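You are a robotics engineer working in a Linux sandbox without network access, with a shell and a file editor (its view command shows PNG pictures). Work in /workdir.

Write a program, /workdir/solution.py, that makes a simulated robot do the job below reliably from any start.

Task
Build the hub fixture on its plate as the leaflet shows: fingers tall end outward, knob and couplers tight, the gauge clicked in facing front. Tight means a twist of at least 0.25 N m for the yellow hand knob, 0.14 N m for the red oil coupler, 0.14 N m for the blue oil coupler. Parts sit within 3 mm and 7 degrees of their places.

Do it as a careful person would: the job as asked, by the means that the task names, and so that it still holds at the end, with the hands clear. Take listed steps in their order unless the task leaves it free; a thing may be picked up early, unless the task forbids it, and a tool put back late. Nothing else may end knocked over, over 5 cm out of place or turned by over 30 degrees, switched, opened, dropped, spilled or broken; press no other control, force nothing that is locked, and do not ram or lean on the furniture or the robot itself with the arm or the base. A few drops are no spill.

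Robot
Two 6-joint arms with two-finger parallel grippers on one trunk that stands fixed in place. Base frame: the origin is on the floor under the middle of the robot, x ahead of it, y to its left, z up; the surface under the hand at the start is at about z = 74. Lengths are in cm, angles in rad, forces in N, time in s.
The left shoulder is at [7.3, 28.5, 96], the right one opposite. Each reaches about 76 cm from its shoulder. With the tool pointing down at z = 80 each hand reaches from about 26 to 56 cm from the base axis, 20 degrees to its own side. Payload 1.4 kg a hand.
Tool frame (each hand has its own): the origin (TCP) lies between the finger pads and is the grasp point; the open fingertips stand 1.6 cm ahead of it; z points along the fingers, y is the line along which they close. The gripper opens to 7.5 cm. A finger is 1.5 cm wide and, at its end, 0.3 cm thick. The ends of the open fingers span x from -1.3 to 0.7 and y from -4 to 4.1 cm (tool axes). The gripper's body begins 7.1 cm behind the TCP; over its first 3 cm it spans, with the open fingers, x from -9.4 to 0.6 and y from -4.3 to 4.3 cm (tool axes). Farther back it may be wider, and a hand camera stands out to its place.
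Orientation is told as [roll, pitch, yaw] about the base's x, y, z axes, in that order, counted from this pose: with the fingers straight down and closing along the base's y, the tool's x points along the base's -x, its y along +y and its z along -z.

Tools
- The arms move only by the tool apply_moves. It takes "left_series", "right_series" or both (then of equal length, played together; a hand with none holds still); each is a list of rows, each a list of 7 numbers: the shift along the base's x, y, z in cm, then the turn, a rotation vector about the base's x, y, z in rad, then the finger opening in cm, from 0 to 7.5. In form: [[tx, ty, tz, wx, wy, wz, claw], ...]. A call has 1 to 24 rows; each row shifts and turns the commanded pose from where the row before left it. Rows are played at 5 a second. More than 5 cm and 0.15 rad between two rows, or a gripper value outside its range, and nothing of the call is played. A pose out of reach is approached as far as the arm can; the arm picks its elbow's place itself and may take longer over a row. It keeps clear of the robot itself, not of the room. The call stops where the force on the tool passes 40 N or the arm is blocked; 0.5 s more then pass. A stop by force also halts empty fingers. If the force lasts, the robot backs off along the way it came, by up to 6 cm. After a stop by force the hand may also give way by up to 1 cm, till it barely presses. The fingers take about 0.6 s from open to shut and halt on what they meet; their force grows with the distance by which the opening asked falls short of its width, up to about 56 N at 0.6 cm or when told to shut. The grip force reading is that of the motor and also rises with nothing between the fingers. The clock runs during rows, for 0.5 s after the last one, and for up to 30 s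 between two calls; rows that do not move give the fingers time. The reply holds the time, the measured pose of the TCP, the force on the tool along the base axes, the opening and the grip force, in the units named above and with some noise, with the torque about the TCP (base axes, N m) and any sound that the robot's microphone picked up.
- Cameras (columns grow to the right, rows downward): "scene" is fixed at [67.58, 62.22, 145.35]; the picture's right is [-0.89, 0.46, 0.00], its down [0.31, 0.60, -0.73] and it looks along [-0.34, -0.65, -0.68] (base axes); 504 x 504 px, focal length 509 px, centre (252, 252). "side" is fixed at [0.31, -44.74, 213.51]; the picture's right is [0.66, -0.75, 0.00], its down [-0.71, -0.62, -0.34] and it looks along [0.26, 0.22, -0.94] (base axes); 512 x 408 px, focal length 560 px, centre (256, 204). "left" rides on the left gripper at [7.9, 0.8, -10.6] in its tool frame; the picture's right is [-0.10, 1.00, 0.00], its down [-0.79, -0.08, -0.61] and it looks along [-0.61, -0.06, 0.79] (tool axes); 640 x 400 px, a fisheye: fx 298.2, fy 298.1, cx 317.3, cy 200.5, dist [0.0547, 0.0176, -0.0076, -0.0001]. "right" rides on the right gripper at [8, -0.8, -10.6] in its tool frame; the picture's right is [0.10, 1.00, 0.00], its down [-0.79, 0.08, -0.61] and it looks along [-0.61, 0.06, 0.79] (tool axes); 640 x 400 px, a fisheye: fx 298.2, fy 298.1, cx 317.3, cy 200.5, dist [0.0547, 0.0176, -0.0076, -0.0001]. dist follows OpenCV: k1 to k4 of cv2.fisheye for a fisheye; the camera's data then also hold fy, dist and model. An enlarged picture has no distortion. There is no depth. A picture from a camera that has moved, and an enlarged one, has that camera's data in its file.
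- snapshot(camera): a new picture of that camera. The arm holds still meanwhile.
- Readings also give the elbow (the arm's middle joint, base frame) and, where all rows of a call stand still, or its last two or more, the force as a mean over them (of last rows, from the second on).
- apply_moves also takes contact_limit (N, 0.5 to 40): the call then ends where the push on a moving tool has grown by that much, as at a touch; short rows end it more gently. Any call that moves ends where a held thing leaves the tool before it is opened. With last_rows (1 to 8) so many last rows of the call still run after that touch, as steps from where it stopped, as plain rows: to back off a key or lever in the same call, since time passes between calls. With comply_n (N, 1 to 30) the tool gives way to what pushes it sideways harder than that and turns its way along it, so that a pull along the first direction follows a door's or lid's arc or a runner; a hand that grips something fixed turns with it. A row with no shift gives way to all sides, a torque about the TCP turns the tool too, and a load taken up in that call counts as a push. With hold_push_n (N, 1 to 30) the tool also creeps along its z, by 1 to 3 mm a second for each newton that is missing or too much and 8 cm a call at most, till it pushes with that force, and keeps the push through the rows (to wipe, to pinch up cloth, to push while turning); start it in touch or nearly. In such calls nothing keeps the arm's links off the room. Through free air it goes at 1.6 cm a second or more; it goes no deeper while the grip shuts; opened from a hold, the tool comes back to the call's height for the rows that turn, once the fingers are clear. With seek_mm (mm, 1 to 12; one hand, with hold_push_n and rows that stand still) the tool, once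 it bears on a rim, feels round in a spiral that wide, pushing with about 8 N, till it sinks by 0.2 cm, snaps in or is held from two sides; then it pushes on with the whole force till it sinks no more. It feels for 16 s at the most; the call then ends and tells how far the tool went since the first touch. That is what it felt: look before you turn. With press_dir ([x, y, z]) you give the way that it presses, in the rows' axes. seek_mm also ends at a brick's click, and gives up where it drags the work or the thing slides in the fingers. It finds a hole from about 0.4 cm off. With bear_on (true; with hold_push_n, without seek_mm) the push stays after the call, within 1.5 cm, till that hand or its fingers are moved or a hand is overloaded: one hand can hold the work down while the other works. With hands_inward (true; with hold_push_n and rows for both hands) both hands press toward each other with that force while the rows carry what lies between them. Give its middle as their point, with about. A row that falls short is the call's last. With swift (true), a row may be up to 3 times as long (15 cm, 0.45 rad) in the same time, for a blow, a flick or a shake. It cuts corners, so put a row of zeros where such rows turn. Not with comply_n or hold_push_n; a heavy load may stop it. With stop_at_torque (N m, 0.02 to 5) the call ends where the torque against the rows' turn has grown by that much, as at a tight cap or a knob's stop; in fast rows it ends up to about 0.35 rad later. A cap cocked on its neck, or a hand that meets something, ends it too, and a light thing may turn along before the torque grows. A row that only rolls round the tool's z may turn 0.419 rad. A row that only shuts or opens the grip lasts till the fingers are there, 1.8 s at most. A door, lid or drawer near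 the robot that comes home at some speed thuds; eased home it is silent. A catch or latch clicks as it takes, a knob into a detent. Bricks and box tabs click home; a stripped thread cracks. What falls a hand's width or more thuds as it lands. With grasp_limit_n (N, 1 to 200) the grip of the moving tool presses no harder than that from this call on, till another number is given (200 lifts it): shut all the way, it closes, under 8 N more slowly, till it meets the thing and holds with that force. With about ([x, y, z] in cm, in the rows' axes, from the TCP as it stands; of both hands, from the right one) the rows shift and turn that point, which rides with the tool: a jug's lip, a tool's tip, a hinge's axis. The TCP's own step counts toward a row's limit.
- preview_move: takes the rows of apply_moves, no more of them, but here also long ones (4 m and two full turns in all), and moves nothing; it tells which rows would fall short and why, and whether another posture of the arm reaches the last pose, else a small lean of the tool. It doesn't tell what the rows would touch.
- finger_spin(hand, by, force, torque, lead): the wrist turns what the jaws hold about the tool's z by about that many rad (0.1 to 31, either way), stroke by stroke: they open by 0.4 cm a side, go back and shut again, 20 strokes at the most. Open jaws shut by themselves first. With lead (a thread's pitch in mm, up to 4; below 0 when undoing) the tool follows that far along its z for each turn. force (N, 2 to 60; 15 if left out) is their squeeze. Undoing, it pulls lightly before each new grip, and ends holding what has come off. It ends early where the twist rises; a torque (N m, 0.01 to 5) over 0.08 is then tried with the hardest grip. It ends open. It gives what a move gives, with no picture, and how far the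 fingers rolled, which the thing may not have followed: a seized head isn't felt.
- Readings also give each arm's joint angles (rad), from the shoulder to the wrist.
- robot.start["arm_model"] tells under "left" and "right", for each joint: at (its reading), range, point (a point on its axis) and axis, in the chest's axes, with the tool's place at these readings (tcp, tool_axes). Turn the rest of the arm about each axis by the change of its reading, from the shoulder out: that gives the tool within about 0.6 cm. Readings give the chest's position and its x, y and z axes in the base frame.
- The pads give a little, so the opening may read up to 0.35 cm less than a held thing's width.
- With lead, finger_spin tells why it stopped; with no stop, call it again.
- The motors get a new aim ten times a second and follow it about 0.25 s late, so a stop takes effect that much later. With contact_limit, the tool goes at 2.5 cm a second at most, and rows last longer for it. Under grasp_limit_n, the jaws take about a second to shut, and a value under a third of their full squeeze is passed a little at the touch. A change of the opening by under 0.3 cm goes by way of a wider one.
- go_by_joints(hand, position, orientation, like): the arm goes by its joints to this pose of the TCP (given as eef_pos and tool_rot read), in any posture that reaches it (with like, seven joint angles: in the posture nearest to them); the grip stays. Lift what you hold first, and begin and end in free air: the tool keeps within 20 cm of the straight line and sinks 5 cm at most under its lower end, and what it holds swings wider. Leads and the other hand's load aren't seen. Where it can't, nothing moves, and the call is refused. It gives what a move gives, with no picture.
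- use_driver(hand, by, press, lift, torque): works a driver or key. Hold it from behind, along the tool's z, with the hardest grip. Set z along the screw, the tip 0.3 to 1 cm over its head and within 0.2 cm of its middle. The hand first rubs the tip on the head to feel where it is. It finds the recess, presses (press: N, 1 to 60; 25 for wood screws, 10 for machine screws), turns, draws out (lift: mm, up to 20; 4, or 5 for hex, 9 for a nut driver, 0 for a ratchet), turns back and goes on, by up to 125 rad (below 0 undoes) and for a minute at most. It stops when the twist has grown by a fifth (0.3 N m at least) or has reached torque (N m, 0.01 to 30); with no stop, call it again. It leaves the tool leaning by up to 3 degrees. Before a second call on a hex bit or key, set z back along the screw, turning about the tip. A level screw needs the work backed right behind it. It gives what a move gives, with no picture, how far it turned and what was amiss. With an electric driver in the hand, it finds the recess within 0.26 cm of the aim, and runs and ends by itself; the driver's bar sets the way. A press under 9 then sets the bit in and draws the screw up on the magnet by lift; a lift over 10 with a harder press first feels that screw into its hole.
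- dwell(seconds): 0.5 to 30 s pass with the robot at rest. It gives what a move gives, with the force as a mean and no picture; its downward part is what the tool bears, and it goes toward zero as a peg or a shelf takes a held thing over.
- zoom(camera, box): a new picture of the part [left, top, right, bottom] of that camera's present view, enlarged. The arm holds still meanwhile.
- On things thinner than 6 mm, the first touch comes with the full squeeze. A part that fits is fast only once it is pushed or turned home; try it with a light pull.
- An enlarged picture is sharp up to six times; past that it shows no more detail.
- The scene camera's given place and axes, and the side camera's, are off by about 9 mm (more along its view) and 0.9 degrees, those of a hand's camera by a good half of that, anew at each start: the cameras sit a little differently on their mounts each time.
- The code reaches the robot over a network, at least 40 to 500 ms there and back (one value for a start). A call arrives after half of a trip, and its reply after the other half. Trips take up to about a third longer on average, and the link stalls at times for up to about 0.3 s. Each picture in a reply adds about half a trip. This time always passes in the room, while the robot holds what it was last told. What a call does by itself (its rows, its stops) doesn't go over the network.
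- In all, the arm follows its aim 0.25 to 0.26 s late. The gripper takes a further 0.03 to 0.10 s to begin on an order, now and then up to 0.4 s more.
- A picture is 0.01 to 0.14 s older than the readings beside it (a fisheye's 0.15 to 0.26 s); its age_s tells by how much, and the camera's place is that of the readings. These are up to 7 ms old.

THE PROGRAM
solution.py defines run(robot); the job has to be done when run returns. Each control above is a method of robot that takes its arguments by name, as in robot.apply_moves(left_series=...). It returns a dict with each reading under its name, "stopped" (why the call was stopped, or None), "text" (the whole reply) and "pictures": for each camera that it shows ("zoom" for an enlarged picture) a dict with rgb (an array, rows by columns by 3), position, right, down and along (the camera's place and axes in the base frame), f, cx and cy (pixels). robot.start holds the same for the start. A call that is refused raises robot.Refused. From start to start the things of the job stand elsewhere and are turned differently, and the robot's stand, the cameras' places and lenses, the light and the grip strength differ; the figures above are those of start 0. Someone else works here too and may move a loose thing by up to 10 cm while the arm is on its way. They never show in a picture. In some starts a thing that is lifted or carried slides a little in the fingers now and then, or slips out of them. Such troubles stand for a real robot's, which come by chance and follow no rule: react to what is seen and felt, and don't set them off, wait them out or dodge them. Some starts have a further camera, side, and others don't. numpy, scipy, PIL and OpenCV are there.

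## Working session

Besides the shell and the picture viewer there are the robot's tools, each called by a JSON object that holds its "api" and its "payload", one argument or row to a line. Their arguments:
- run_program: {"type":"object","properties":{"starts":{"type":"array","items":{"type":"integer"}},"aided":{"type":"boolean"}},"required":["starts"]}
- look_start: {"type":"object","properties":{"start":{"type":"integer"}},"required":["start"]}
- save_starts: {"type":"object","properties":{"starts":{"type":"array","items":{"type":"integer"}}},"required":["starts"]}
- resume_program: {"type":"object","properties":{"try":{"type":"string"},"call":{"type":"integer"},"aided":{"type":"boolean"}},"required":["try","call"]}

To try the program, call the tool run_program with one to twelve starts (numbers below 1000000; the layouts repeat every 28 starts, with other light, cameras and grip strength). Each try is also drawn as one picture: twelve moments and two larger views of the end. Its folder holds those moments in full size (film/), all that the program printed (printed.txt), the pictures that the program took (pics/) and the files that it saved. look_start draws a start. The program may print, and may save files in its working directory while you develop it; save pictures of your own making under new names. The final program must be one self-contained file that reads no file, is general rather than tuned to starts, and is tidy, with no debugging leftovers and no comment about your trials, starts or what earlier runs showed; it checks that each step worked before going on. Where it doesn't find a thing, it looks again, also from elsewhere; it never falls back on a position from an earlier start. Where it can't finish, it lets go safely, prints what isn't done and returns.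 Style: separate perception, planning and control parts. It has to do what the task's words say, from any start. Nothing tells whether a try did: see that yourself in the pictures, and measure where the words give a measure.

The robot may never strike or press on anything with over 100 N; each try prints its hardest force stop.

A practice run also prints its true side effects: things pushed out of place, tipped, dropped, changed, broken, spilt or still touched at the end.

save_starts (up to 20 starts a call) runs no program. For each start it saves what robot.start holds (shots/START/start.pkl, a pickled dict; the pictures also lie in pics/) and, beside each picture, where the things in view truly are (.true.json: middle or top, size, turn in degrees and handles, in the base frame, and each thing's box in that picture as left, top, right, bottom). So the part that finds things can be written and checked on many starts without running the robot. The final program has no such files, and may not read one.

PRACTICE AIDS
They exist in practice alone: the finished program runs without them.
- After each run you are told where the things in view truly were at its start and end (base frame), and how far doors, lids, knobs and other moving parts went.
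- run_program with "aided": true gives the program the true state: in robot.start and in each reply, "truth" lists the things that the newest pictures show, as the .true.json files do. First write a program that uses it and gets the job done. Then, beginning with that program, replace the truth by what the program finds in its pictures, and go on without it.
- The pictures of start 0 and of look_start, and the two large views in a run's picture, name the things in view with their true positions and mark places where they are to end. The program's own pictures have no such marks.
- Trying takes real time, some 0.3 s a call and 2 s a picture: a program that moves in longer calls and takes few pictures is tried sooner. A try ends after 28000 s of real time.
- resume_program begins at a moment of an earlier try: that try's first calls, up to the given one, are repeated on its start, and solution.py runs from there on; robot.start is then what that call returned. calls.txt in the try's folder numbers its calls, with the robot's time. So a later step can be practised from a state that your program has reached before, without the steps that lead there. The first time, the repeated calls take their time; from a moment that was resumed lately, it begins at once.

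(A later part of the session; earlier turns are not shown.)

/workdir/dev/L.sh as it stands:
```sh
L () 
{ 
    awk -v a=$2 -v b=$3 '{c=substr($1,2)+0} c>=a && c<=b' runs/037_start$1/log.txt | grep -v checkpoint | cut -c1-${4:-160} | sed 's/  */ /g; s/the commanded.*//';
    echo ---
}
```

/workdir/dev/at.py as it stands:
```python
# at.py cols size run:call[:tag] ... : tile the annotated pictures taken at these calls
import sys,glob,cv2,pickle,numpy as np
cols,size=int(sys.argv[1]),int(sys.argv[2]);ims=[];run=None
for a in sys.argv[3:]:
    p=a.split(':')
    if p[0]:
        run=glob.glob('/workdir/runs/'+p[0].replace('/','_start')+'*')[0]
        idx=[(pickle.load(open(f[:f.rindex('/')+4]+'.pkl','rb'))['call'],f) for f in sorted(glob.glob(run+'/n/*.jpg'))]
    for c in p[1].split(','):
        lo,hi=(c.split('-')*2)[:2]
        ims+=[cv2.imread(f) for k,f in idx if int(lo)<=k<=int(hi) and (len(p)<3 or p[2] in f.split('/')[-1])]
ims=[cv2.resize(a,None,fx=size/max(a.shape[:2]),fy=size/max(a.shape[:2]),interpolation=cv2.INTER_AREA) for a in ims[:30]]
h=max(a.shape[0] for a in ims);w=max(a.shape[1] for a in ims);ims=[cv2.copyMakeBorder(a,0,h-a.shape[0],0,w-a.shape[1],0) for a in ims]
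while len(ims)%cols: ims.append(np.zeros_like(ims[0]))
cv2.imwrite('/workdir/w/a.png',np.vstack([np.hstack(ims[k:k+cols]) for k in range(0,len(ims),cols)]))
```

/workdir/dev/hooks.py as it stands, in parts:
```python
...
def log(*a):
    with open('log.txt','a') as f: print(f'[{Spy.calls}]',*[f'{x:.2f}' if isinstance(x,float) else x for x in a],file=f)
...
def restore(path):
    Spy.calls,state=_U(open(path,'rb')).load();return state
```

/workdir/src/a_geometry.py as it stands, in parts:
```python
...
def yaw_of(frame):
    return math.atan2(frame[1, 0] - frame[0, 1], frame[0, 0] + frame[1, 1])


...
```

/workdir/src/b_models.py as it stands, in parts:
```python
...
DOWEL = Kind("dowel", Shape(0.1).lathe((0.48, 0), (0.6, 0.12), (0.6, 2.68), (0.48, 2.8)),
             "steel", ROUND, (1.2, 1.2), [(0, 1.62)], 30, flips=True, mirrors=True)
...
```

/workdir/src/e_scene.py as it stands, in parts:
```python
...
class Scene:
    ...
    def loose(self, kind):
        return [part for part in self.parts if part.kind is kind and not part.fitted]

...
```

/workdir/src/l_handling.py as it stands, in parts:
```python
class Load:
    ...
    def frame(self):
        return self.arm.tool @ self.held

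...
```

View /workdir/w/a.png

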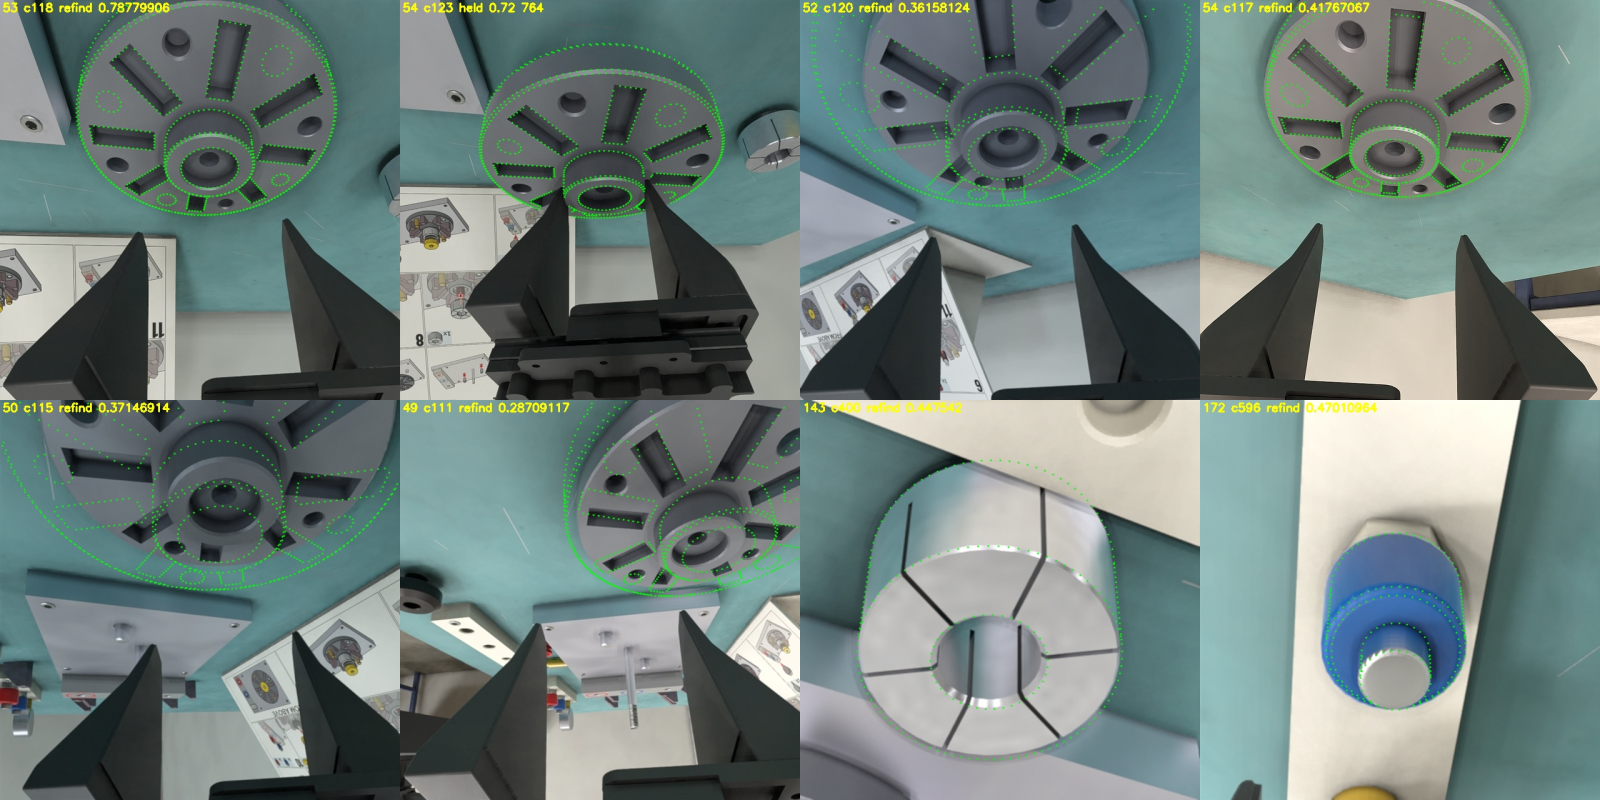

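```bash
cd /workdir; source dev/L.sh; L 47 588 612 200; L 34 70 100;  L 34 192 200; sed -n 594,606p runs/037_start47/calls.txt | cut -c1-260
```

```text
[591] held 0.00 0 [0. 0. 0.] [-0. -0. -0.] 1.12
[591] !! the finger is not in the hand as it should be
[594] held 0.91 23 [-0.016 0.005 -0.1 ] [ 0.006 -1.855 -0.009] 1.12
[595] resume [-0.007 0.067 -0.133 0.094 0.003 -0.017]
[596] resume [ 0.005 0.057 -0.118 0.072 0.014 0.012]
[597] resume [ 0.006 0.057 -0.098 0.051 0.026 0.016]
[597] !! while putting aside: the right arm does not get where it should
[598] resume [ 0.01 0.061 -0.121 0.069 0.026 0.019]
[599] resume [ 0.004 0.045 -0.086 0.039 0.019 0.009]
[600] resume [-0. 0.047 -0.095 0.048 0.016 0.009]
[600] !! the right arm does not get where it should
[601] resume [ 0.001 0.055 -0.131 0.068 0.008 0.003]
[604] missing []
[604] == plan finger 6.39 right 2.98 tilt 49.00 0.70 up 0.40 roll 0.00 direct [ 53.996 -49.577 74.005] 0.07
[605] heard: thud
[605] resume [ 0.007 0.052 -0.08 0.043 0.011 0.003]
[606] resume [-0.001 0.05 -0.083 0.046 0.001 -0.005]
[607] resume [-0.001 0.022 -0.09 0.049 -0. -0.005]
[607] !! the right arm does not get where it should
[608] resume [-0.004 0.017 -0.095 0.054 -0.007 -0.001]
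[608] == plan finger 6.53 right 2.98 tilt 49.00 0.70 up 0.40 roll 0.00 direct [ 44.929 -44.144 74. ] 0.00
[609] resume [-0.009 0.062 -0.083 0.033 -0.023 -0.01 ]
[610] resume [-0.003 0.041 -0.087 0.05 0.012 0.007]
[611] resume [-0.004 0.023 -0.089 0.053 -0.007 -0.001]
[611] !! the right arm does not get where it should
[612] resume [ 0. 0.027 -0.093 0.048 -0. -0. ]
[612] == plan finger 6.53 right 2.98 tilt 44.00 0.35 up 0.40 roll 0.00 direct [ 53.996 -49.577 74.005] 0.07
---
---
[192] missing []
[192] == plan dowel 0.65 right 3.00 tilt 0.00 0.00 up 0.00 roll 0.00 direct [ 47.208 -12.225 73.996] 0.06
[194] refind dowel 0.83956695 [ 0.086 -0.028 -0.007 0. -0. -0. ]
[196] at grasp [-0.256 0.109 -0.118] [ 0.02 -0.464 -0.049]
[197] at grasp [-0.184 0.111 -0.232] [ 0.242 -0.506 0.066]
[198] at grasp [-0.007 -0.007 -0.032] [ 0.01 -0.028 -0.39 ]
[199] gripped dowel 1.10 30.20
---
594 1430.8 s zoom
595 1437.0 s apply_moves
596 1438.5 s apply_moves
597 1440.1 s apply_moves
598 1443.3 s apply_moves
599 1444.8 s apply_moves
600 1446.1 s apply_moves
601 1448.3 s apply_moves
602 1450.7 s apply_moves
603 1451.2 s snapshot
604 1451.8 s zoom
605 1483.6 s apply_moves
606 1484.9 s apply_moves
```

```bash
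cd /workdir; cat > w/t.py <<'E'
exec(open('/workdir/dev/lib.py').read())
L=pickle.load(open('/workdir/w/layouts.pkl','rb'));pl=pickle.load(open('/workdir/w/plates2.pkl','rb'))
for s in range(28):
    ts=L[s];xs=sorted(ts,key=lambda t:t['centre'][0])
    far=sorted(ts,key=lambda t:-min(np.hypot(t['centre'][0]-6,t['centre'][1]-y) for y in (30,-30)))
    near=sorted(ts,key=lambda t:max(np.hypot(t['centre'][0]-6,t['centre'][1]-y) for y in (30,-30)))
    d=lambda t:'%s(%.0f,%.0f)'%(t['name'].split()[-1],*t['centre'][:2])
    print(s,np.round(pl[s][:2]),'minx',d(xs[0]),d(xs[1]),'far',d(far[0]),'%.0f'%min(np.hypot(far[0]['centre'][0]-6,far[0]['centre'][1]-y) for y in (30,-30)))
E
cd w; python t.py
```

```text
0 [ 44. -13.] minx dowel(22,-18) cone(23,-10) far finger(58,-38) 53
1 [ 44. -16.] minx dowel(21,-4) dowel(30,11) far finger(57,-54) 57
2 [47. -6.] minx spring(36,-2) collet(36,10) far finger(61,-41) 56
3 [ 48. -17.] minx pin(27,-10) dowel(27,-34) far finger(63,-30) 57
4 [53.  3.] minx dowel(32,4) pin(35,23) far finger(67,-18) 62
5 [53.  3.] minx dowel(32,5) pin(34,22) far pin(67,-5) 66
6 [ 37. -10.] minx dowel(17,0) pin(19,-20) far dowel(47,-13) 44
7 [46. -2.] minx spring(29,-3) pin(31,-13) far dowel(59,4) 59
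8 [ 53. -11.] minx dowel(31,-18) collet(32,-5) far dowel(65,-2) 65
9 [58. -9.] minx pin(37,-22) spring(42,-24) far finger(67,-51) 65
10 [ 48. -16.] minx cone(29,2) pin(30,-28) far finger(61,-49) 58
11 [ 54. -16.] minx dowel(33,-29) spring(35,4) far finger(65,-50) 62
12 [49. -3.] minx collet(32,12) cone(34,25) far finger(62,-31) 56
13 [57.  8.] minx collet(37,19) dowel(37,11) far pin(68,2) 68
14 [49. -5.] minx pin(25,-22) dowel(30,18) far collet(60,-0) 62
15 [ 54. -16.] minx collet(32,4) spring(35,-4) far finger(65,-54) 64
16 [ 48. -22.] minx pin(25,-13) collet(32,-7) far finger(62,-48) 59
17 [ 43. -15.] minx pin(22,-26) dowel(23,7) far pin(55,-10) 53
18 [48. -3.] minx dowel(25,-2) pin(28,-17) far collet(61,-10) 58
19 [58. -2.] minx dowel(36,8) pin(37,-15) far spring(74,28) 68
20 [ 53. -17.] minx pin(32,-10) pin(33,-32) far body(53,1) 55
21 [58.  9.] minx finger(43,-5) dowel(44,23) far dowel(71,-7) 69
22 [ 43. -21.] minx pin(20,-22) dowel(26,8) far finger(52,-54) 52
23 [ 48. -16.] minx dowel(27,-15) cone(28,0) far finger(62,-51) 59
24 [51. -5.] minx collet(33,8) dowel(35,16) far pin(65,-12) 62
25 [53. -7.] minx dowel(33,16) dowel(33,-24) far finger(61,-46) 58
26 [ 54. -21.] minx spring(32,-26) dowel(32,-34) far finger(66,-46) 62
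27 [53. -6.] minx dowel(31,-5) dowel(32,-27) far body(63,11) 61
```

```bash
cd /workdir; ls runs/037_start34/state* | head -4; cat > w/t.py <<'E'
exec(open('/workdir/dev/lib.py').read())
for f in sorted(glob.glob('/workdir/runs/037_start34/state_*.pkl'),key=lambda p:int(p.split('_')[-1][:-4]))[:3]:
    b=restore(f);print(f,[(p.frame[:3,3],p.frame[:3,2]) for p in b.scene.loose(DOWEL)], b.scene.fixed['leaflet'].frame[:3,3],yaw_of(b.scene.fixed['leaflet'].frame))
E
cd w; python t.py; cd ..; head -20 runs/037_start34/log.txt | cut -c1-150; python dev/at.py 6 266 037/34:40-112:scan
```

```text
runs/037_start34/state_112.pkl
runs/037_start34/state_128.pkl
runs/037_start34/state_192.pkl
runs/037_start34/state_210.pkl
/workdir/runs/037_start34/state_112.pkl [(array([ 46.613, -12.163,  73.999]), array([0., 0., 1.])), (array([16.265, -0.068, 74.001]), array([0.002, 0.   , 1.   ]))] [ 57.041 -27.403  74.   ] 0.20209278853477042
/workdir/runs/037_start34/state_128.pkl [(array([16.489,  0.023, 74.007]), array([ 0.002, -0.001,  1.   ])), (array([ 46.612, -12.11 ,  73.999]), array([0., 0., 1.]))] [ 57.041 -27.403  74.   ] 0.20209278853477042
/workdir/runs/037_start34/state_192.pkl [(array([ 47.208, -12.225,  73.996]), array([-0.   ,  0.001,  1.   ])), (array([16.248, -0.063, 74.   ]), array([0.001, 0.   , 1.   ]))] [ 57.041 -27.403  74.   ] 0.20209278853477042
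[42] leaflet 0.79615957 [ 19.  -17.5] 10.00
[48] holes [0.606, 0.615, 0.573, 0.513]
[112] missing []
[112] checkpoint  cpu 31.61 MB 153 20:16:15
[112] !! no way is found to bring a dowel to its place
[128] missing []
[128] checkpoint  cpu 69.28 MB 153 20:18:04
[128] !! no way is found to bring a dowel to its place
[192] missing []
[192] checkpoint  cpu 99.97 MB 153 20:21:10
[192] == plan dowel 0.65 right 3.00 tilt 0.00 0.00 up 0.00 roll 0.00 direct [ 47.208 -12.225  73.996] 0.06
[194] refind dowel 0.83956695 [ 0.086 -0.028 -0.007  0.    -0.    -0.   ]
[196]   at grasp [-0.256  0.109 -0.118] [ 0.02  -0.464 -0.049]
[197]   at grasp [-0.184  0.111 -0.232] [ 0.242 -0.506  0.066]
[198]   at grasp [-0.007 -0.007 -0.032] [ 0.01  -0.028 -0.39 ]
[199] gripped dowel 1.10 30.20
[201] held 0.78 55 [-0.088 -0.01  -0.082] [0.124 0.329 0.001] 1.10
[204] held 0.76 55 [-0.057 -0.014 -0.127] [ 0.071 -0.081  0.   ] 1.10
[204] base 0.84 92 [-0.076  0.047  0.034 -0.002 -0.     0.004]
[205]   dab 1.40 [0. 0.] [ 0.091  0.032 -0.656] [ 0.148 -0.008  0.419] [0.0, 0.1, 0.3]
```

View /workdir/w/a.png

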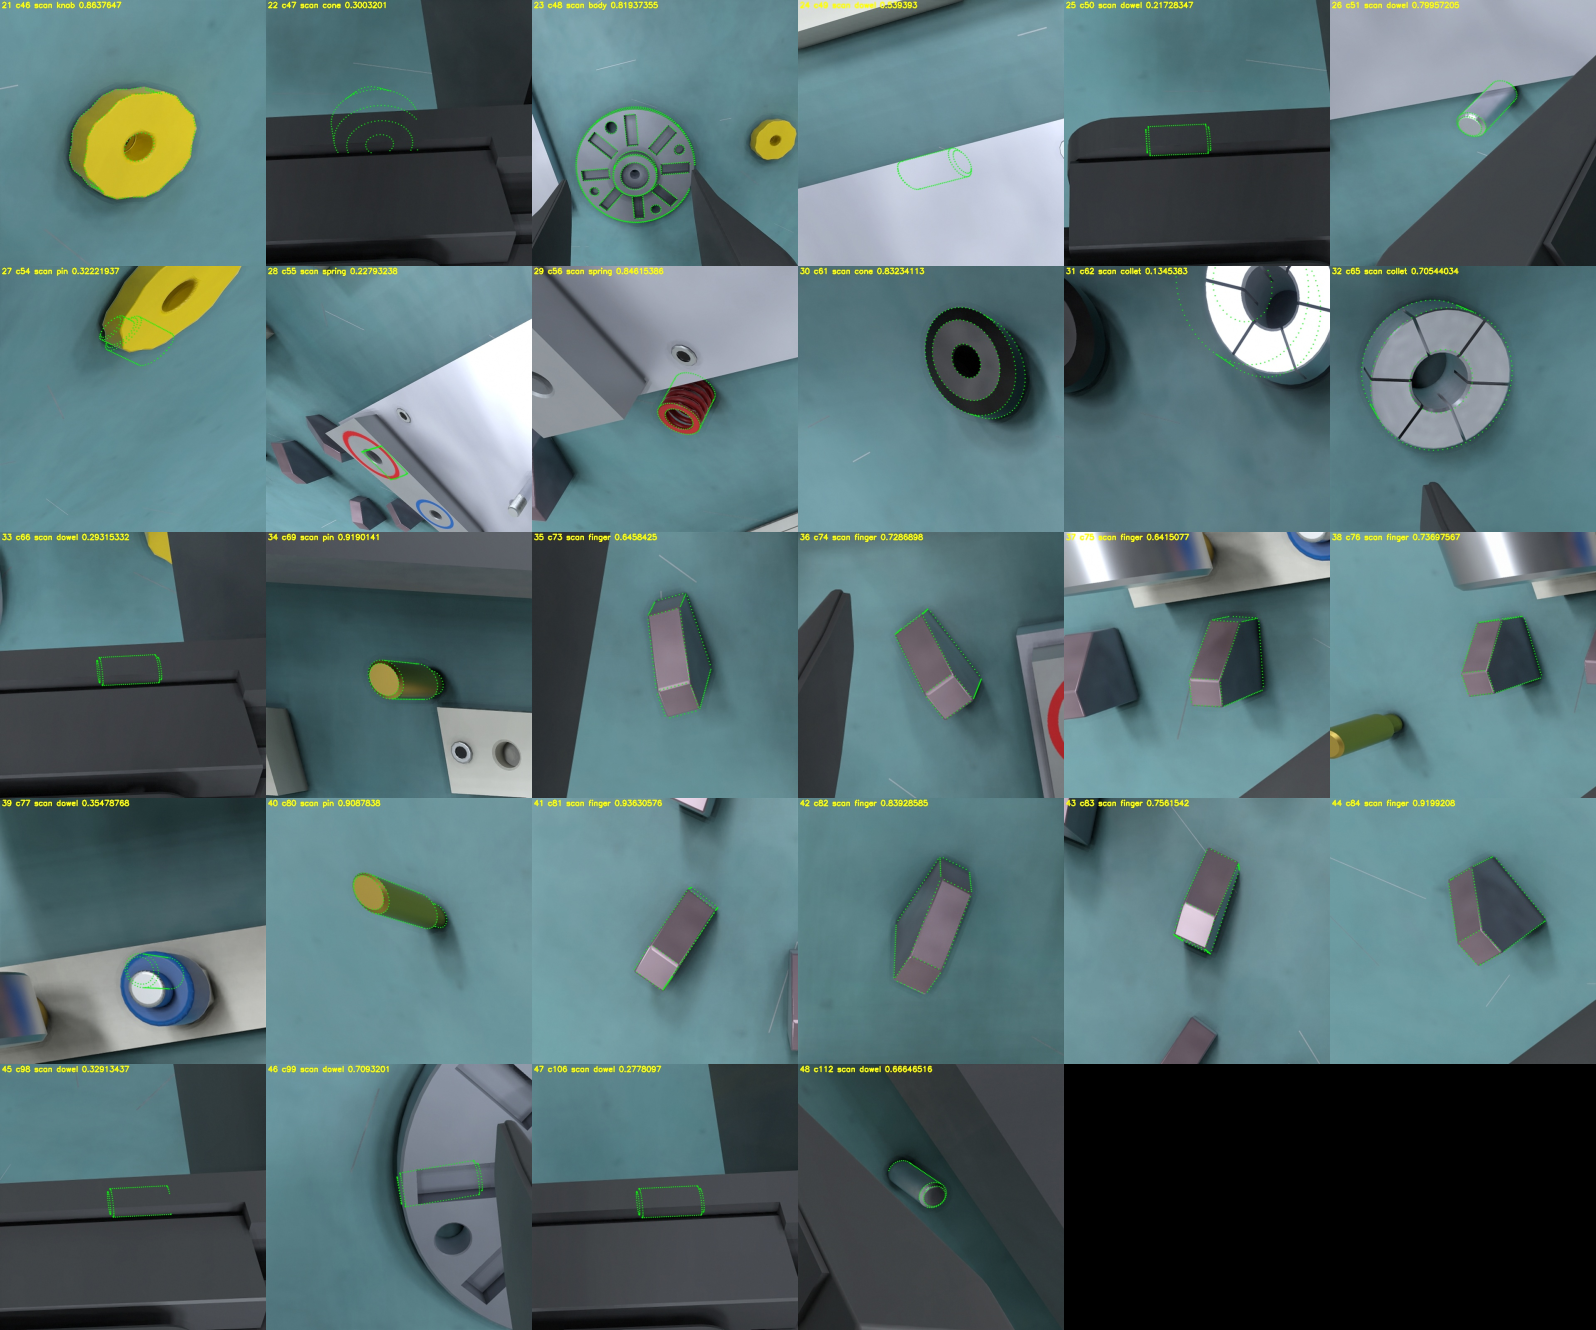

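```bash
cd /workdir; source dev/L.sh; L 47 178 200 150; L 47 354 375 150;  L 41 273 296 150; L 41 355 374 150; python dev/at.py 4 400 037/47:185,188,364:held 037/47:188:base 037/41:283,365:held  037/41:283,365:base
```

```text
[178] == plan finger 5.73 right 2.98 tilt 49.00 0.70 up 0.40 roll 0.00 direct [ 51.766 -40.612 73.984] 0.00
[180] refind finger 0.9080695 [ 0.12 -0.286 0.022 -0. -0. 0.007]
[182] at grasp [-0.02 -0.067 -0.064] [ 0.101 -0.607 0.052]
[183] gripped finger 1.14 25.60
[185] held 0.84 87 [ 0.006 -0.049 -0.081] [ 0.087 1.269 -1.016] 1.14
[188] held 0.94 32 [-0.007 -0.038 -0.023] [ 0.012 0.24 -0.658] 1.13
[188] base 0.59 393 [-0.002 0.005 -0.003 -0.002 -0.001 -0.002]
[189] dab 1.00 [0. 0.] [-0.164 -0.408 -0.086] [-0.468 0.555 -0.061] [-6.5, -4.1, 4.9]
[190] stir 1.00 [0. 0.] [0.595 0.627 0.346] [ 0.462 -1.311 0.143] [-2.0, -1.3, 0.1]
[191] dab 1.00 [-0. 0.] [0.475 0.398 0.243] [ 0.264 -0.72 -0.041] [-0.9, 0.3, 2.5]
[192] stir 1.00 [-0. 0.] [0.59 0.291 0.382] [ 0.714 -1.683 -0.196] [-1.1, -1.2, -1.1]
[193] dab 1.00 [ 0.006 -0.07 ] [0.422 0.069 0.281] [ 0.493 -1.256 0.016] [0.2, 1.1, 5.1]
[194] stir 1.00 [ 0.006 -0.07 ] [0.036 0.003 0.211] [ 0.257 -0.997 0.113] [-1.4, -1.2, 0.2]
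[195] dab 1.00 [0.06 0.079] [ 0. -0.058 0.067] [ 0.054 -0.407 0.102] [-0.7, -1.6, 3.1]
[196] stir 1.00 [0.06 0.079] [0.037 0.222 0.048] [ 0.396 -1.124 0.229] [3.5, 1.2, -0.3]
[200] held 0.00 0 [0. 0. 0.] [-0. -0. -0.] 1.12
[200] !! the finger is not in the hand as it should be
---
[354] missing []
[354] == plan finger 5.57 right 2.98 tilt 49.00 0.70 up 0.40 roll 0.00 direct [ 49.328 -41.363 74. ] 0.01
[356] refind finger 0.81701803 [-0.017 -0.072 -0.007 -0. -0. 0.001]
[358] at grasp [-0.123 0.047 -0.121] [-0.216 0.115 -0.062]
[359] gripped finger 1.13 24.70
[361] held 0.57 95 [-0.439 0.182 -0.122] [0.181 7.546 0.859] 1.13
[364] held 0.90 40 [-0.005 0.028 0.029] [-0.045 -0.702 0.803] 1.13
[364] base 0.50 347 [-0.067 0.082 -0.014 0.002 0.005 0.003]
[365] dab 1.00 [0. 0.] [ 0.129 -0.246 0.079] [-0.298 -0.198 -0.203] [-1.9, -1.3, 4.2]
[366] stir 1.00 [0. 0.] [0.218 0.249 0.074] [ 0.193 -0.507 -0.123] [-1.6, -0.4, 0.8]
[367] dab 1.00 [-0. 0.] [-0.098 -0.058 -0.307] [-0.118 -0.031 -0.192] [-1.6, -1.4, 4.0]
[368] stir 1.00 [-0. 0.] [-0.02 -0.13 -0.254] [-0.526 -0.013 -0.075] [2.4, 0.9, 0.3]
[369] dab 1.00 [ 0.006 -0.07 ] [ 0.005 0.048 -0.116] [-0.02 -0.04 -0.05] [-2.6, -1.1, 3.6]
[370] stir 1.00 [ 0.006 -0.07 ] [0.245 0.318 0.115] [ 0.074 -0.726 0.132] [0.9, 1.1, 0.4]
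[371] dab 1.00 [0.06 0.079] [0.23 0.125 0.146] [ 0.157 -0.393 0.06 ] [-1.5, -1.6, 3.6]
[372] stir 1.00 [0.06 0.079] [ 0.068 -0.019 -0.054] [-0.205 -0.426 -0.178] [0.8, 0.4, -1.3]
---
[273] == plan finger 3.62 left 2.98 tilt 39.00 0.35 up 0.00 roll 0.00 direct [43.575 46.281 74. ] 0.00
[275] refind finger 0.7814577 [-0.046 -0.01 -0.013 0.002 -0. -0.02 ]
[277] at grasp [ 0.026 0.051 -0.11 ] [ 0.023 -0.157 0.132]
[278] gripped finger 1.16 23.00
[280] held 0.90 113 [ 0.011 -0.042 -0.044] [ 0.422 1.643 -0.085] 1.16
[283] held 0.95 59 [ 0.002 -0.03 -0.002] [ 0.259 -0.245 -0.094] 1.15
[283] base 0.53 493 [-0.013 -0.057 -0.17 -0.001 0.001 -0.002]
[284] dab 1.00 [0. 0.] [ 0.508 -0.036 0.034] [-0.448 -1.426 0.054] [-0.7, 1.1, 1.4]
[285] stir 1.00 [0. 0.] [0.474 0.285 0.067] [-0.147 -1.713 0.603] [0.0, 0.1, 0.5]
[286] dab 1.00 [-0. 0.] [0.257 0.086 0.051] [-0.283 -1.31 0.486] [0.2, 0.5, 1.7]
[287] stir 1.00 [-0. 0.] [0.342 0.306 0.077] [-0.152 -1.654 0.716] [1.6, -1.5, -0.5]
[288] dab 1.00 [ 0.006 -0.07 ] [ 0.068 -0.046 -0.101] [-0.148 -1.197 0.308] [-1.1, 0.3, 1.7]
[289] stir 1.00 [ 0.006 -0.07 ] [ 0.19 0.181 -0.05 ] [-0.056 -1.314 0.497] [1.8, -0.2, -0.4]
[290] dab 1.00 [0.06 0.079] [-0.001 0.007 -0.158] [-0.448 -0.625 0.215] [-2.0, 1.1, 2.0]
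[291] stir 1.00 [0.06 0.079] [ 0.18 0.237 -0.081] [-0.312 -1.086 0.331] [0.1, -1.0, -0.1]
[295] held 0.98 57 [ 0. -0.021 0.004] [ 0.204 0.016 -0.12 ] 1.15
[295] base 0.60 502 [ 0.012 -0.086 -0.17 0.002 -0.003 0.002]
---
[355] == plan finger 7.12 left 2.98 tilt 30.25 0.00 up 0.40 roll 9.00 direct [40.793 -3.504 74. ] 0.00
[358] refind finger 0.8882477 [ 0.222 -0.21 -0.012 -0.002 0. -0.014]
[360] at grasp [0.006 0.162 0.145] [ 0.48 0.224 -0.037]
[361] gripped finger 1.14 22.80
[363] held 0.73 90 [-0.011 -0.045 0.003] [ 0.029 -0.097 0.186] 1.13
[364] resume [-0.001 -0.045 0.105 -0.064 -0.006 -0.005]
[367] held 0.95 60 [ 0.021 -0.018 -0.017] [ 0.069 0.705 -0.093] 1.13
[367] base 0.56 592 [ 0.154 -0.118 -0.106 -0.005 0.003 0.002]
[369] dab 1.00 [0. 0.] [ 0.088 0.076 -0.783] [-0.124 -0.06 -0.085] [-0.3, 1.3, 1.6]
[370] after [ 0.107 -0.014 0.179 -0.002 -0.001 -0.003] [-1.3, 0.6, 3.1]
[374] base 0.58 510 [ 0.255 -0.105 -0.107 0.001 -0.001 -0. ]
[374] seated finger 0.87 45 [-0.001 -0.023 0.061 0.007 0.003 -0.009]
[374] == plan finger 3.80 right 2.98 tilt 16.00 0.00 up 0.00 roll 0.00 relay [ 54.815 -17.379 73.993] 0.11
---
```

View /workdir/w/a.png

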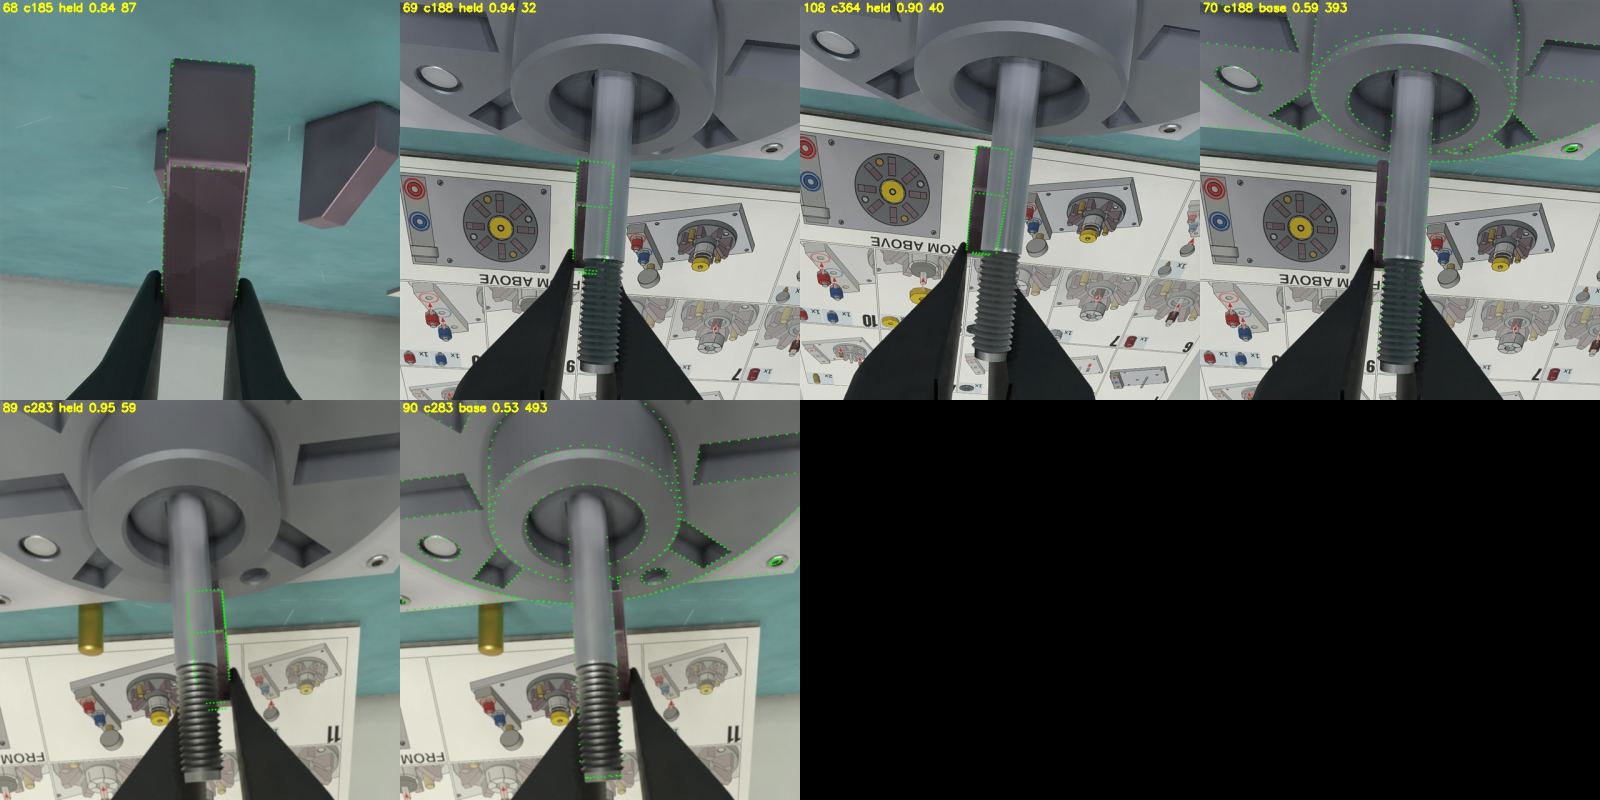

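```bash
cd /workdir; source dev/L.sh; L 54 602 672 130 | grep -v "stroke\|span"; L 35 667 700 130| grep -v "stroke\|span"; python dev/at.py 5 320 037/54:611-670:held 037/54:611-670:base
```

```text
[602] missing []
[602] == plan blue coupler 0.29 right 4.30 tilt 8.00 0.00 up 0.00 roll 0.00 direct [ 37.141 -46.018 76.902] 0.06
[604] other 0.5064721 0.50862753 0.04
[604] refind blue coupler 0.5064721 [-0.101 -0.27 -0.029 -0. 0.001 0. ]
[606] at grasp [0.08 0.016 0.167] [-0.029 0.114 0.14 ]
[607] gripped blue coupler 2.35 57.10
[609] held 0.53 146 [-0.001 -0.049 -0.466] [-0.195 1.509 0.076] 2.35
[612] held 0.59 147 [ 0.013 0.003 -0.04 ] [-0.065 0.607 0.03 ] 2.35
[612] base 0.61 496 [ 0.021 0.177 0.04 -0.005 0.005 0.002]
[613] dab 0.90 [0. 0.] [ 0.11 -0.158 0.26 ] [-0.112 -0.299 0.189] [1.6, -0.9, 7.4]
[614] stir 0.90 [0. 0.] [ 0.137 -0.121 0.317] [-0.434 -0.866 0.012] [-1.4, 0.4, 0.8]
[615] dab 0.90 [-0. 0.] [-0.005 0.002 0.237] [ 0.156 -0.013 0.294] [0.3, -1.3, 5.7]
[616] stir 0.90 [-0. 0.] [0.134 0.016 0.296] [-0.221 -0.809 0.051] [-0.2, -0.3, 1.8]
[620] catch 1.14 1.20 [2.0, -0.7, -1.1]
[625] held 0.59 149 [-0.014 -0.002 -0.194] [ 0.012 0.448 -0.006] 2.35
[625] base 0.63 507 [ 0.043 0.157 0.061 -0.006 0.006 0.001]
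[626] dab 0.90 [ 0.006 -0.07 ] [ 0.165 -0.165 0.234] [-0.195 -0.341 0.139] [4.5, -0.4, 8.2]
[627] stir 0.90 [ 0.006 -0.07 ] [ 0.175 -0.096 0.319] [-0.199 -0.739 0.021] [-1.5, -0.5, 1.6]
[628] dab 0.90 [0.06 0.079] [0.147 0.055 0.234] [-0.197 -0.397 0.251] [1.9, -0.6, 7.1]
[629] stir 0.90 [0.06 0.079] [0.163 0.091 0.29 ] [ 0.011 -0.91 0.057] [-0.3, -0.1, 1.3]
[633] catch 1.13 0.73 [0.1, -0.8, -1.7]
[638] held 0.55 150 [ 0.01 0.001 -0.025] [ 0.033 0.254 -0.016] 2.35
[638] base 0.63 509 [ 0.038 0.164 0.046 -0.006 0.006 0.001]
[639] dab 0.90 [-0.119 -0.021] [-0.084 -0.133 0.217] [ 0.241 -0.3 0.091] [1.3, 0.0, 6.3]
[640] stir 0.90 [-0.119 -0.021] [ 0.001 -0.093 0.26 ] [-0.235 -0.58 -0.17 ] [0.6, -0.5, 2.2]
[641] dab 0.90 [ 0.118 -0.075] [ 0.225 -0.113 0.236] [ 0.028 -0.414 0.051] [2.6, -1.2, 6.3]
[642] stir 0.90 [ 0.118 -0.075] [ 0.245 -0.083 0.281] [-0.243 -0.813 0.114] [0.8, 0.2, 2.5]
[646] catch 1.12 1.08 [-0.6, -0.4, -3.2]
[651] held 0.55 150 [ 0.014 0. -0.028] [ 0.023 0.272 -0.011] 2.35
[651] base 0.70 514 [ 0.05 0.157 0.019 -0.004 0.008 0.002]
[652] dab 0.90 [-0.041 0.151] [-0.101 0.041 0.229] [-0.105 -0.195 -0.169] [3.9, -1.2, 8.0]
[653] stir 0.90 [-0.041 0.151] [-0.056 0.104 0.292] [-0.004 -0.481 -0.151] [0.4, -0.7, 2.0]
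[654] dab 0.90 [-0.079 -0.152] [ 0.05 -0.113 0.261] [ 0.047 -0.37 -0.025] [2.1, 0.3, 6.7]
[655] stir 0.90 [-0.079 -0.152] [ 0.065 -0.12 0.309] [-0.123 -1.055 0. ] [-3.3, -0.7, 0.9]
[659] catch 1.13 0.83 [0.0, 0.3, -2.0]
[664] held 0.57 150 [ 0.009 0.003 -0.022] [ 0.037 0.26 -0.018] 2.35
[664] base 0.60 501 [ 0.01 0.165 0.043 -0.005 0.005 0.002]
[665] dab 0.90 [0.174 0.064] [0.346 0.042 0.264] [ 0.038 -0.423 0.246] [1.3, 0.0, 5.6]
[666] stir 0.90 [0.174 0.064] [0.345 0.032 0.311] [-0.442 -0.989 -0.017] [-2.6, -0.5, -0.6]
[667] dab 0.90 [-0.183 0.075] [-0.365 -0.036 -0.169] [-0.216 -0.013 -0.028] [0.6, -0.8, 2.6]
[668] stir 0.90 [-0.183 0.075] [-0.314 -0.013 -0.109] [-0.109 -0.014 -0.066] [-1.1, -0.7, 0.2]
[672] catch 0.73 0.13 [-3.4, 1.3, -10.2]
---
[667] base 0.89 234 [-0.063 0.034 0.02 -0.003 0.001 0.004]
[667] seated red coupler 0.69 223 [-0.015 0.01 0.11 -0.003 0.007 0. ]
[667] == plan blue coupler 0.15 right 4.30 tilt 0.00 0.00 up 0.00 roll 0.00 direct [ 32.19 -26.464 76. ] 0.00
[669] other 0.53408617 0.5002095 0.08
[669] refind blue coupler 0.53408617 [-0.129 -0.099 0.012 -0.001 0.002 -0. ]
[671] at grasp [0.061 0.08 0.1 ] [-0.008 0.101 0.142]
[672] gripped blue coupler 2.40 54.20
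[674] held 0.58 150 [-0.051 0. -0.006] [-0.026 -0.781 -0. ] 2.40
[677] held 0.68 149 [-0.017 -0.003 -0.017] [-0.059 -1.276 -0.001] 2.40
[677] base 0.63 825 [ 0.025 0.139 -0.032 -0.011 0.003 0.005]
[678] dab 0.90 [0. 0.] [-0.051 -0. -0.373] [ 0.165 0.136 -0.054] [0.8, -0.3, 4.5]
[679] stir 0.90 [0. 0.] [-0.035 -0.079 -0.303] [0.168 0.249 0.004] [-4.4, -2.2, -0.4]
[680] dab 0.90 [-0. 0.] [ 0.25 -0.034 0.006] [ 0.052 -0.376 -0.109] [4.3, 0.8, 8.9]
[681] stir 0.90 [-0. 0.] [ 0.28 -0.011 0.096] [-0.23 -0.827 0.008] [0.9, -0.4, 0.5]
[685] catch 0.90 0.88 [-0.7, 0.1, -2.7]
[690] held 0.62 149 [-0.002 0.003 0.035] [-0.019 -2.413 0. ] 2.40
[690] base 0.60 828 [-0.011 0.169 -0.041 -0.01 0.003 0.004]
[691] dab 0.90 [ 0.006 -0.07 ] [-0.006 -0.044 -0.322] [ 0.002 -0.203 -0.001] [2.0, -0.8, 3.9]
[692] stir 0.90 [ 0.006 -0.07 ] [ 0.009 -0.018 -0.222] [ 0.115 -0.374 0.166] [2.7, 0.0, -0.3]
[693] dab 0.90 [0.06 0.079] [-0.037 -0.05 -0.312] [ 0.116 -0.203 0.166] [0.6, -0.3, 3.0]
[694] stir 0.90 [0.06 0.079] [-0.008 0.012 -0.242] [0.23 0.079 0.276] [5.2, 0.7, 0.3]
[698] catch 0.59 0.13 [-3.9, 0.0, -10.7]
---
```

View /workdir/w/a.png

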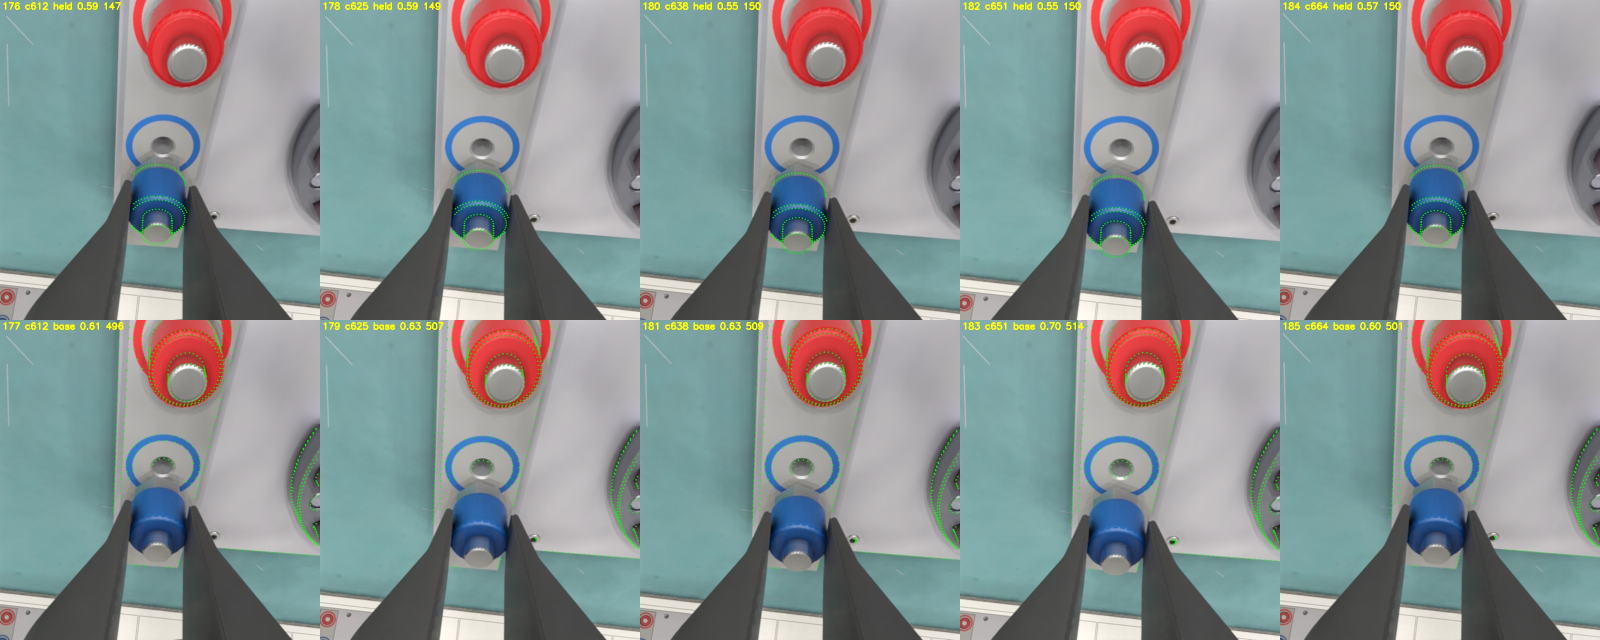

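```bash
cd /workdir; ls runs/037_start32/film; python - <<'E'
import cv2,glob,numpy as np,pickle
f=sorted(glob.glob('/workdir/runs/037_start32/film/*'))[-1];a=cv2.imread(f);print(a.shape)
g=sorted(glob.glob('/workdir/runs/037_start32/pics/*left.png')+glob.glob('/workdir/runs/037_start32/pics/*right.png'))
g=[x for x in g if 186<=int(x.split('/')[-1].split('_')[0])][:3];print(g)
ims=[a]+[cv2.imread(x) for x in g];ims=[cv2.resize(x,(int(x.shape[1]*450/x.shape[0]),450)) for x in ims]
w=max(x.shape[1] for x in ims);ims=[cv2.copyMakeBorder(x,0,0,0,w-x.shape[1],0) for x in ims]
cv2.imwrite('/workdir/w/a.png',np.vstack([np.hstack(ims[:2]),np.hstack(ims[2:4])]))
E
```

```text
00_0s.png
01_62s.png
02_118s.png
03_198s.png
04_320s.png
05_501s.png
06_821s.png
07_1014s.png
08_1252s.png
09_1543s.png
10_1900s.png
11_2231s.png
(400, 640, 3)
['/workdir/runs/037_start32/pics/1000_right.png', '/workdir/runs/037_start32/pics/1003_left.png', '/workdir/runs/037_start32/pics/1005_left.png']
```

View /workdir/w/a.png

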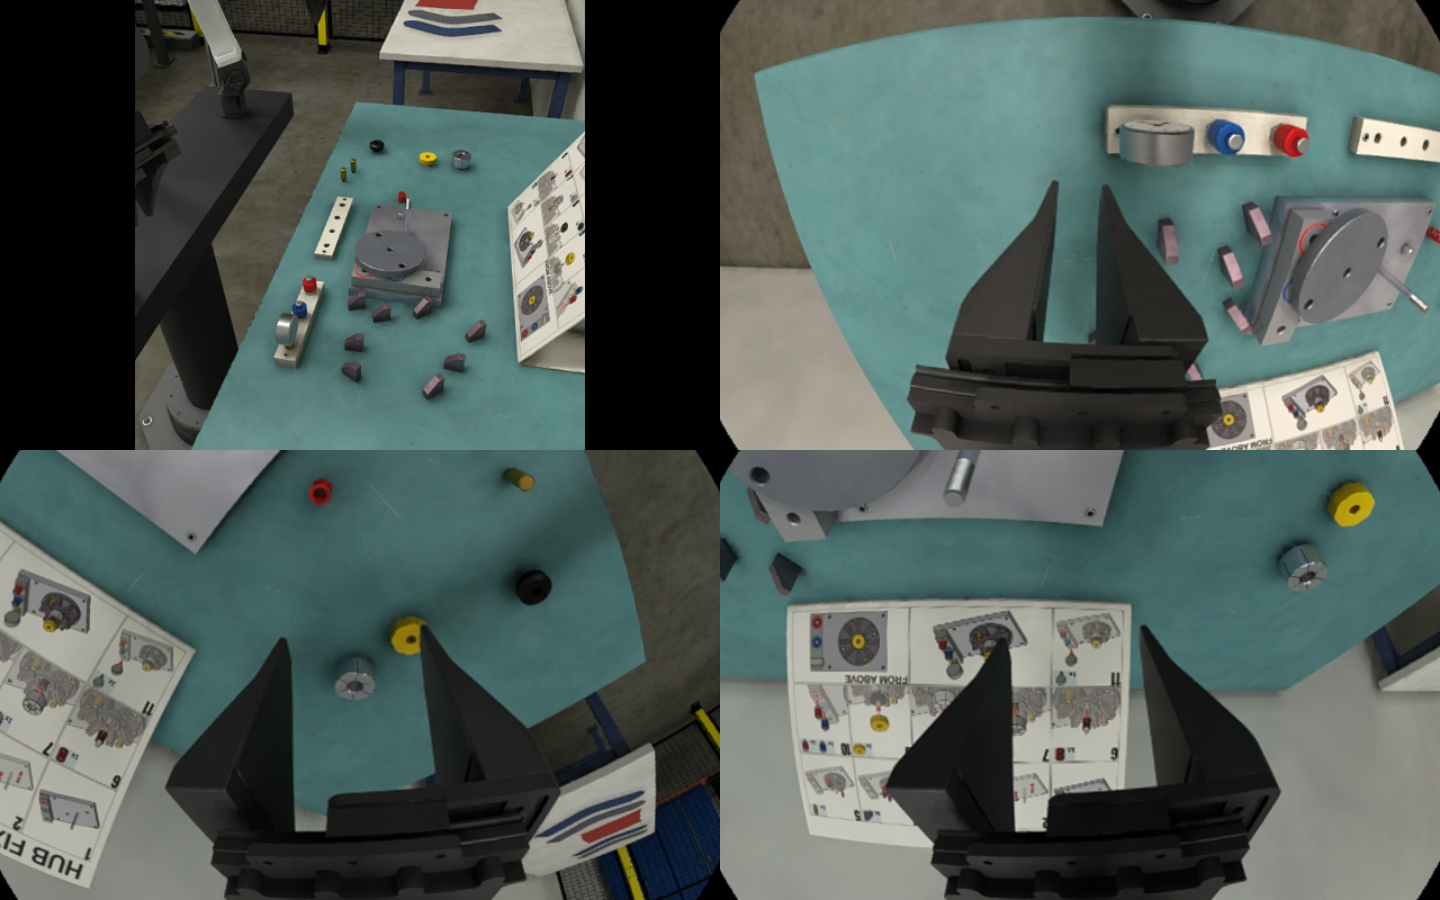

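```bash
cd /workdir; cat > w/t.py <<'E'
import re,glob
for run in sorted(glob.glob('/workdir/runs/037_*')):
    kind=None;seq=[]
    def flush():
        if seq and any(abs(s[3])>3.5 or s[4]>0.35 for s in seq): print(run[-2:],kind,' | '.join('c%d %.2f n%d sw%.0f d%.2f'%s for s in seq[:4]))
    for l in open(run+'/log.txt'):
        c=int(l[1:l.index(']')]);r=l[l.index(']')+2:]
        if r.startswith('== plan'): flush();seq=[];kind=r.split()[2]+' '+r.split('tilt ')[1][:2]
        if r.startswith('held'):
            v=[float(x) for x in re.findall(r'-?\d+\.?\d*',r)]
            seq.append((c,v[0],v[1],v[6],(v[2]**2+v[3]**2+v[4]**2)**.5))
    flush()
E
python w/t.py
```

```text
29 finger 49 c262 0.84 n82 sw-2 d0.38 | c266 0.88 n84 sw0 d0.04
35 finger 23 c246 0.54 n99 sw-0 d0.25 | c249 0.72 n100 sw7 d0.39
35 finger 24 c261 0.73 n79 sw-6 d0.30 | c264 0.79 n76 sw2 d0.02
35 finger 24 c396 0.65 n84 sw-9 d0.33 | c400 0.83 n84 sw0 d0.04 | c412 0.86 n84 sw0 d0.04 | c424 0.87 n82 sw3 d0.04
37 body 28 c131 0.72 n756 sw-0 d0.38 | c134 0.75 n757 sw-0 d0.04
37 finger 39 c257 0.79 n75 sw1 d0.08 | c260 0.73 n73 sw11 d0.33
37 finger 49 c288 0.77 n65 sw-10 d0.45
41 finger 39 c472 0.84 n94 sw2 d0.10 | c475 1.00 n31 sw0 d0.03 | c488 0.93 n45 sw0 d0.03 | c501 0.00 n0 sw-0 d0.00
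41 finger 39 c519 0.86 n108 sw2 d0.07 | c522 0.00 n0 sw0 d0.00 | c525 0.25 n12 sw8 d0.54
44 finger 0. c220 0.70 n82 sw-6 d0.28 | c223 0.89 n80 sw3 d0.07
44 finger 34 c955 0.79 n71 sw-9 d0.33 | c958 0.69 n70 sw-0 d0.03 | c970 0.77 n70 sw-0 d0.04 | c982 0.81 n69 sw0 d0.03
47 finger 44 c253 0.14 n88 sw-0 d0.82
47 finger 49 c329 0.83 n89 sw8 d0.44 | c332 0.91 n33 sw0 d0.02 | c344 0.00 n0 sw0 d0.00 | c347 0.00 n0 sw0 d0.00
47 finger 49 c361 0.57 n95 sw8 d0.49 | c364 0.90 n40 sw-1 d0.04 | c376 0.97 n36 sw-0 d0.03 | c389 0.00 n0 sw0 d0.00
47 finger 49 c530 0.69 n87 sw-0 d0.09 | c533 0.00 n0 sw-0 d0.00 | c536 1.00 n11 sw18 d0.99 | c539 0.69 n83 sw-1 d0.58
53 finger 34 c206 0.66 n88 sw-8 d0.47 | c209 0.82 n88 sw9 d0.49 | c212 0.72 n87 sw-1 d0.02
53 finger 29 c245 0.71 n77 sw-3 d0.04 | c248 0.00 n0 sw-0 d0.00 | c251 0.42 n12 sw-8 d0.39 | c254 0.83 n75 sw1 d0.18
53 finger 29 c515 0.77 n69 sw7 d0.40 | c518 0.76 n71 sw-2 d0.03 | c521 0.76 n71 sw0 d0.11
53 finger 23 c728 0.79 n90 sw-2 d0.07 | c731 0.76 n90 sw1 d0.36
53 finger 24 c743 0.74 n72 sw-7 d0.41 | c747 0.85 n66 sw2 d0.02
53 pin 39 c777 0.56 n108 sw-8 d0.40 | c780 0.59 n111 sw8 d0.27 | c783 0.56 n109 sw-0 d0.02
54 finger 39 c202 0.44 n80 sw16 d0.63
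54 finger 24 c262 0.70 n82 sw-7 d0.31 | c266 0.82 n79 sw2 d0.02
54 blue 8. c609 0.53 n146 sw2 d0.47 | c612 0.59 n147 sw1 d0.04 | c625 0.59 n149 sw0 d0.19 | c638 0.55 n150 sw0 d0.03
```

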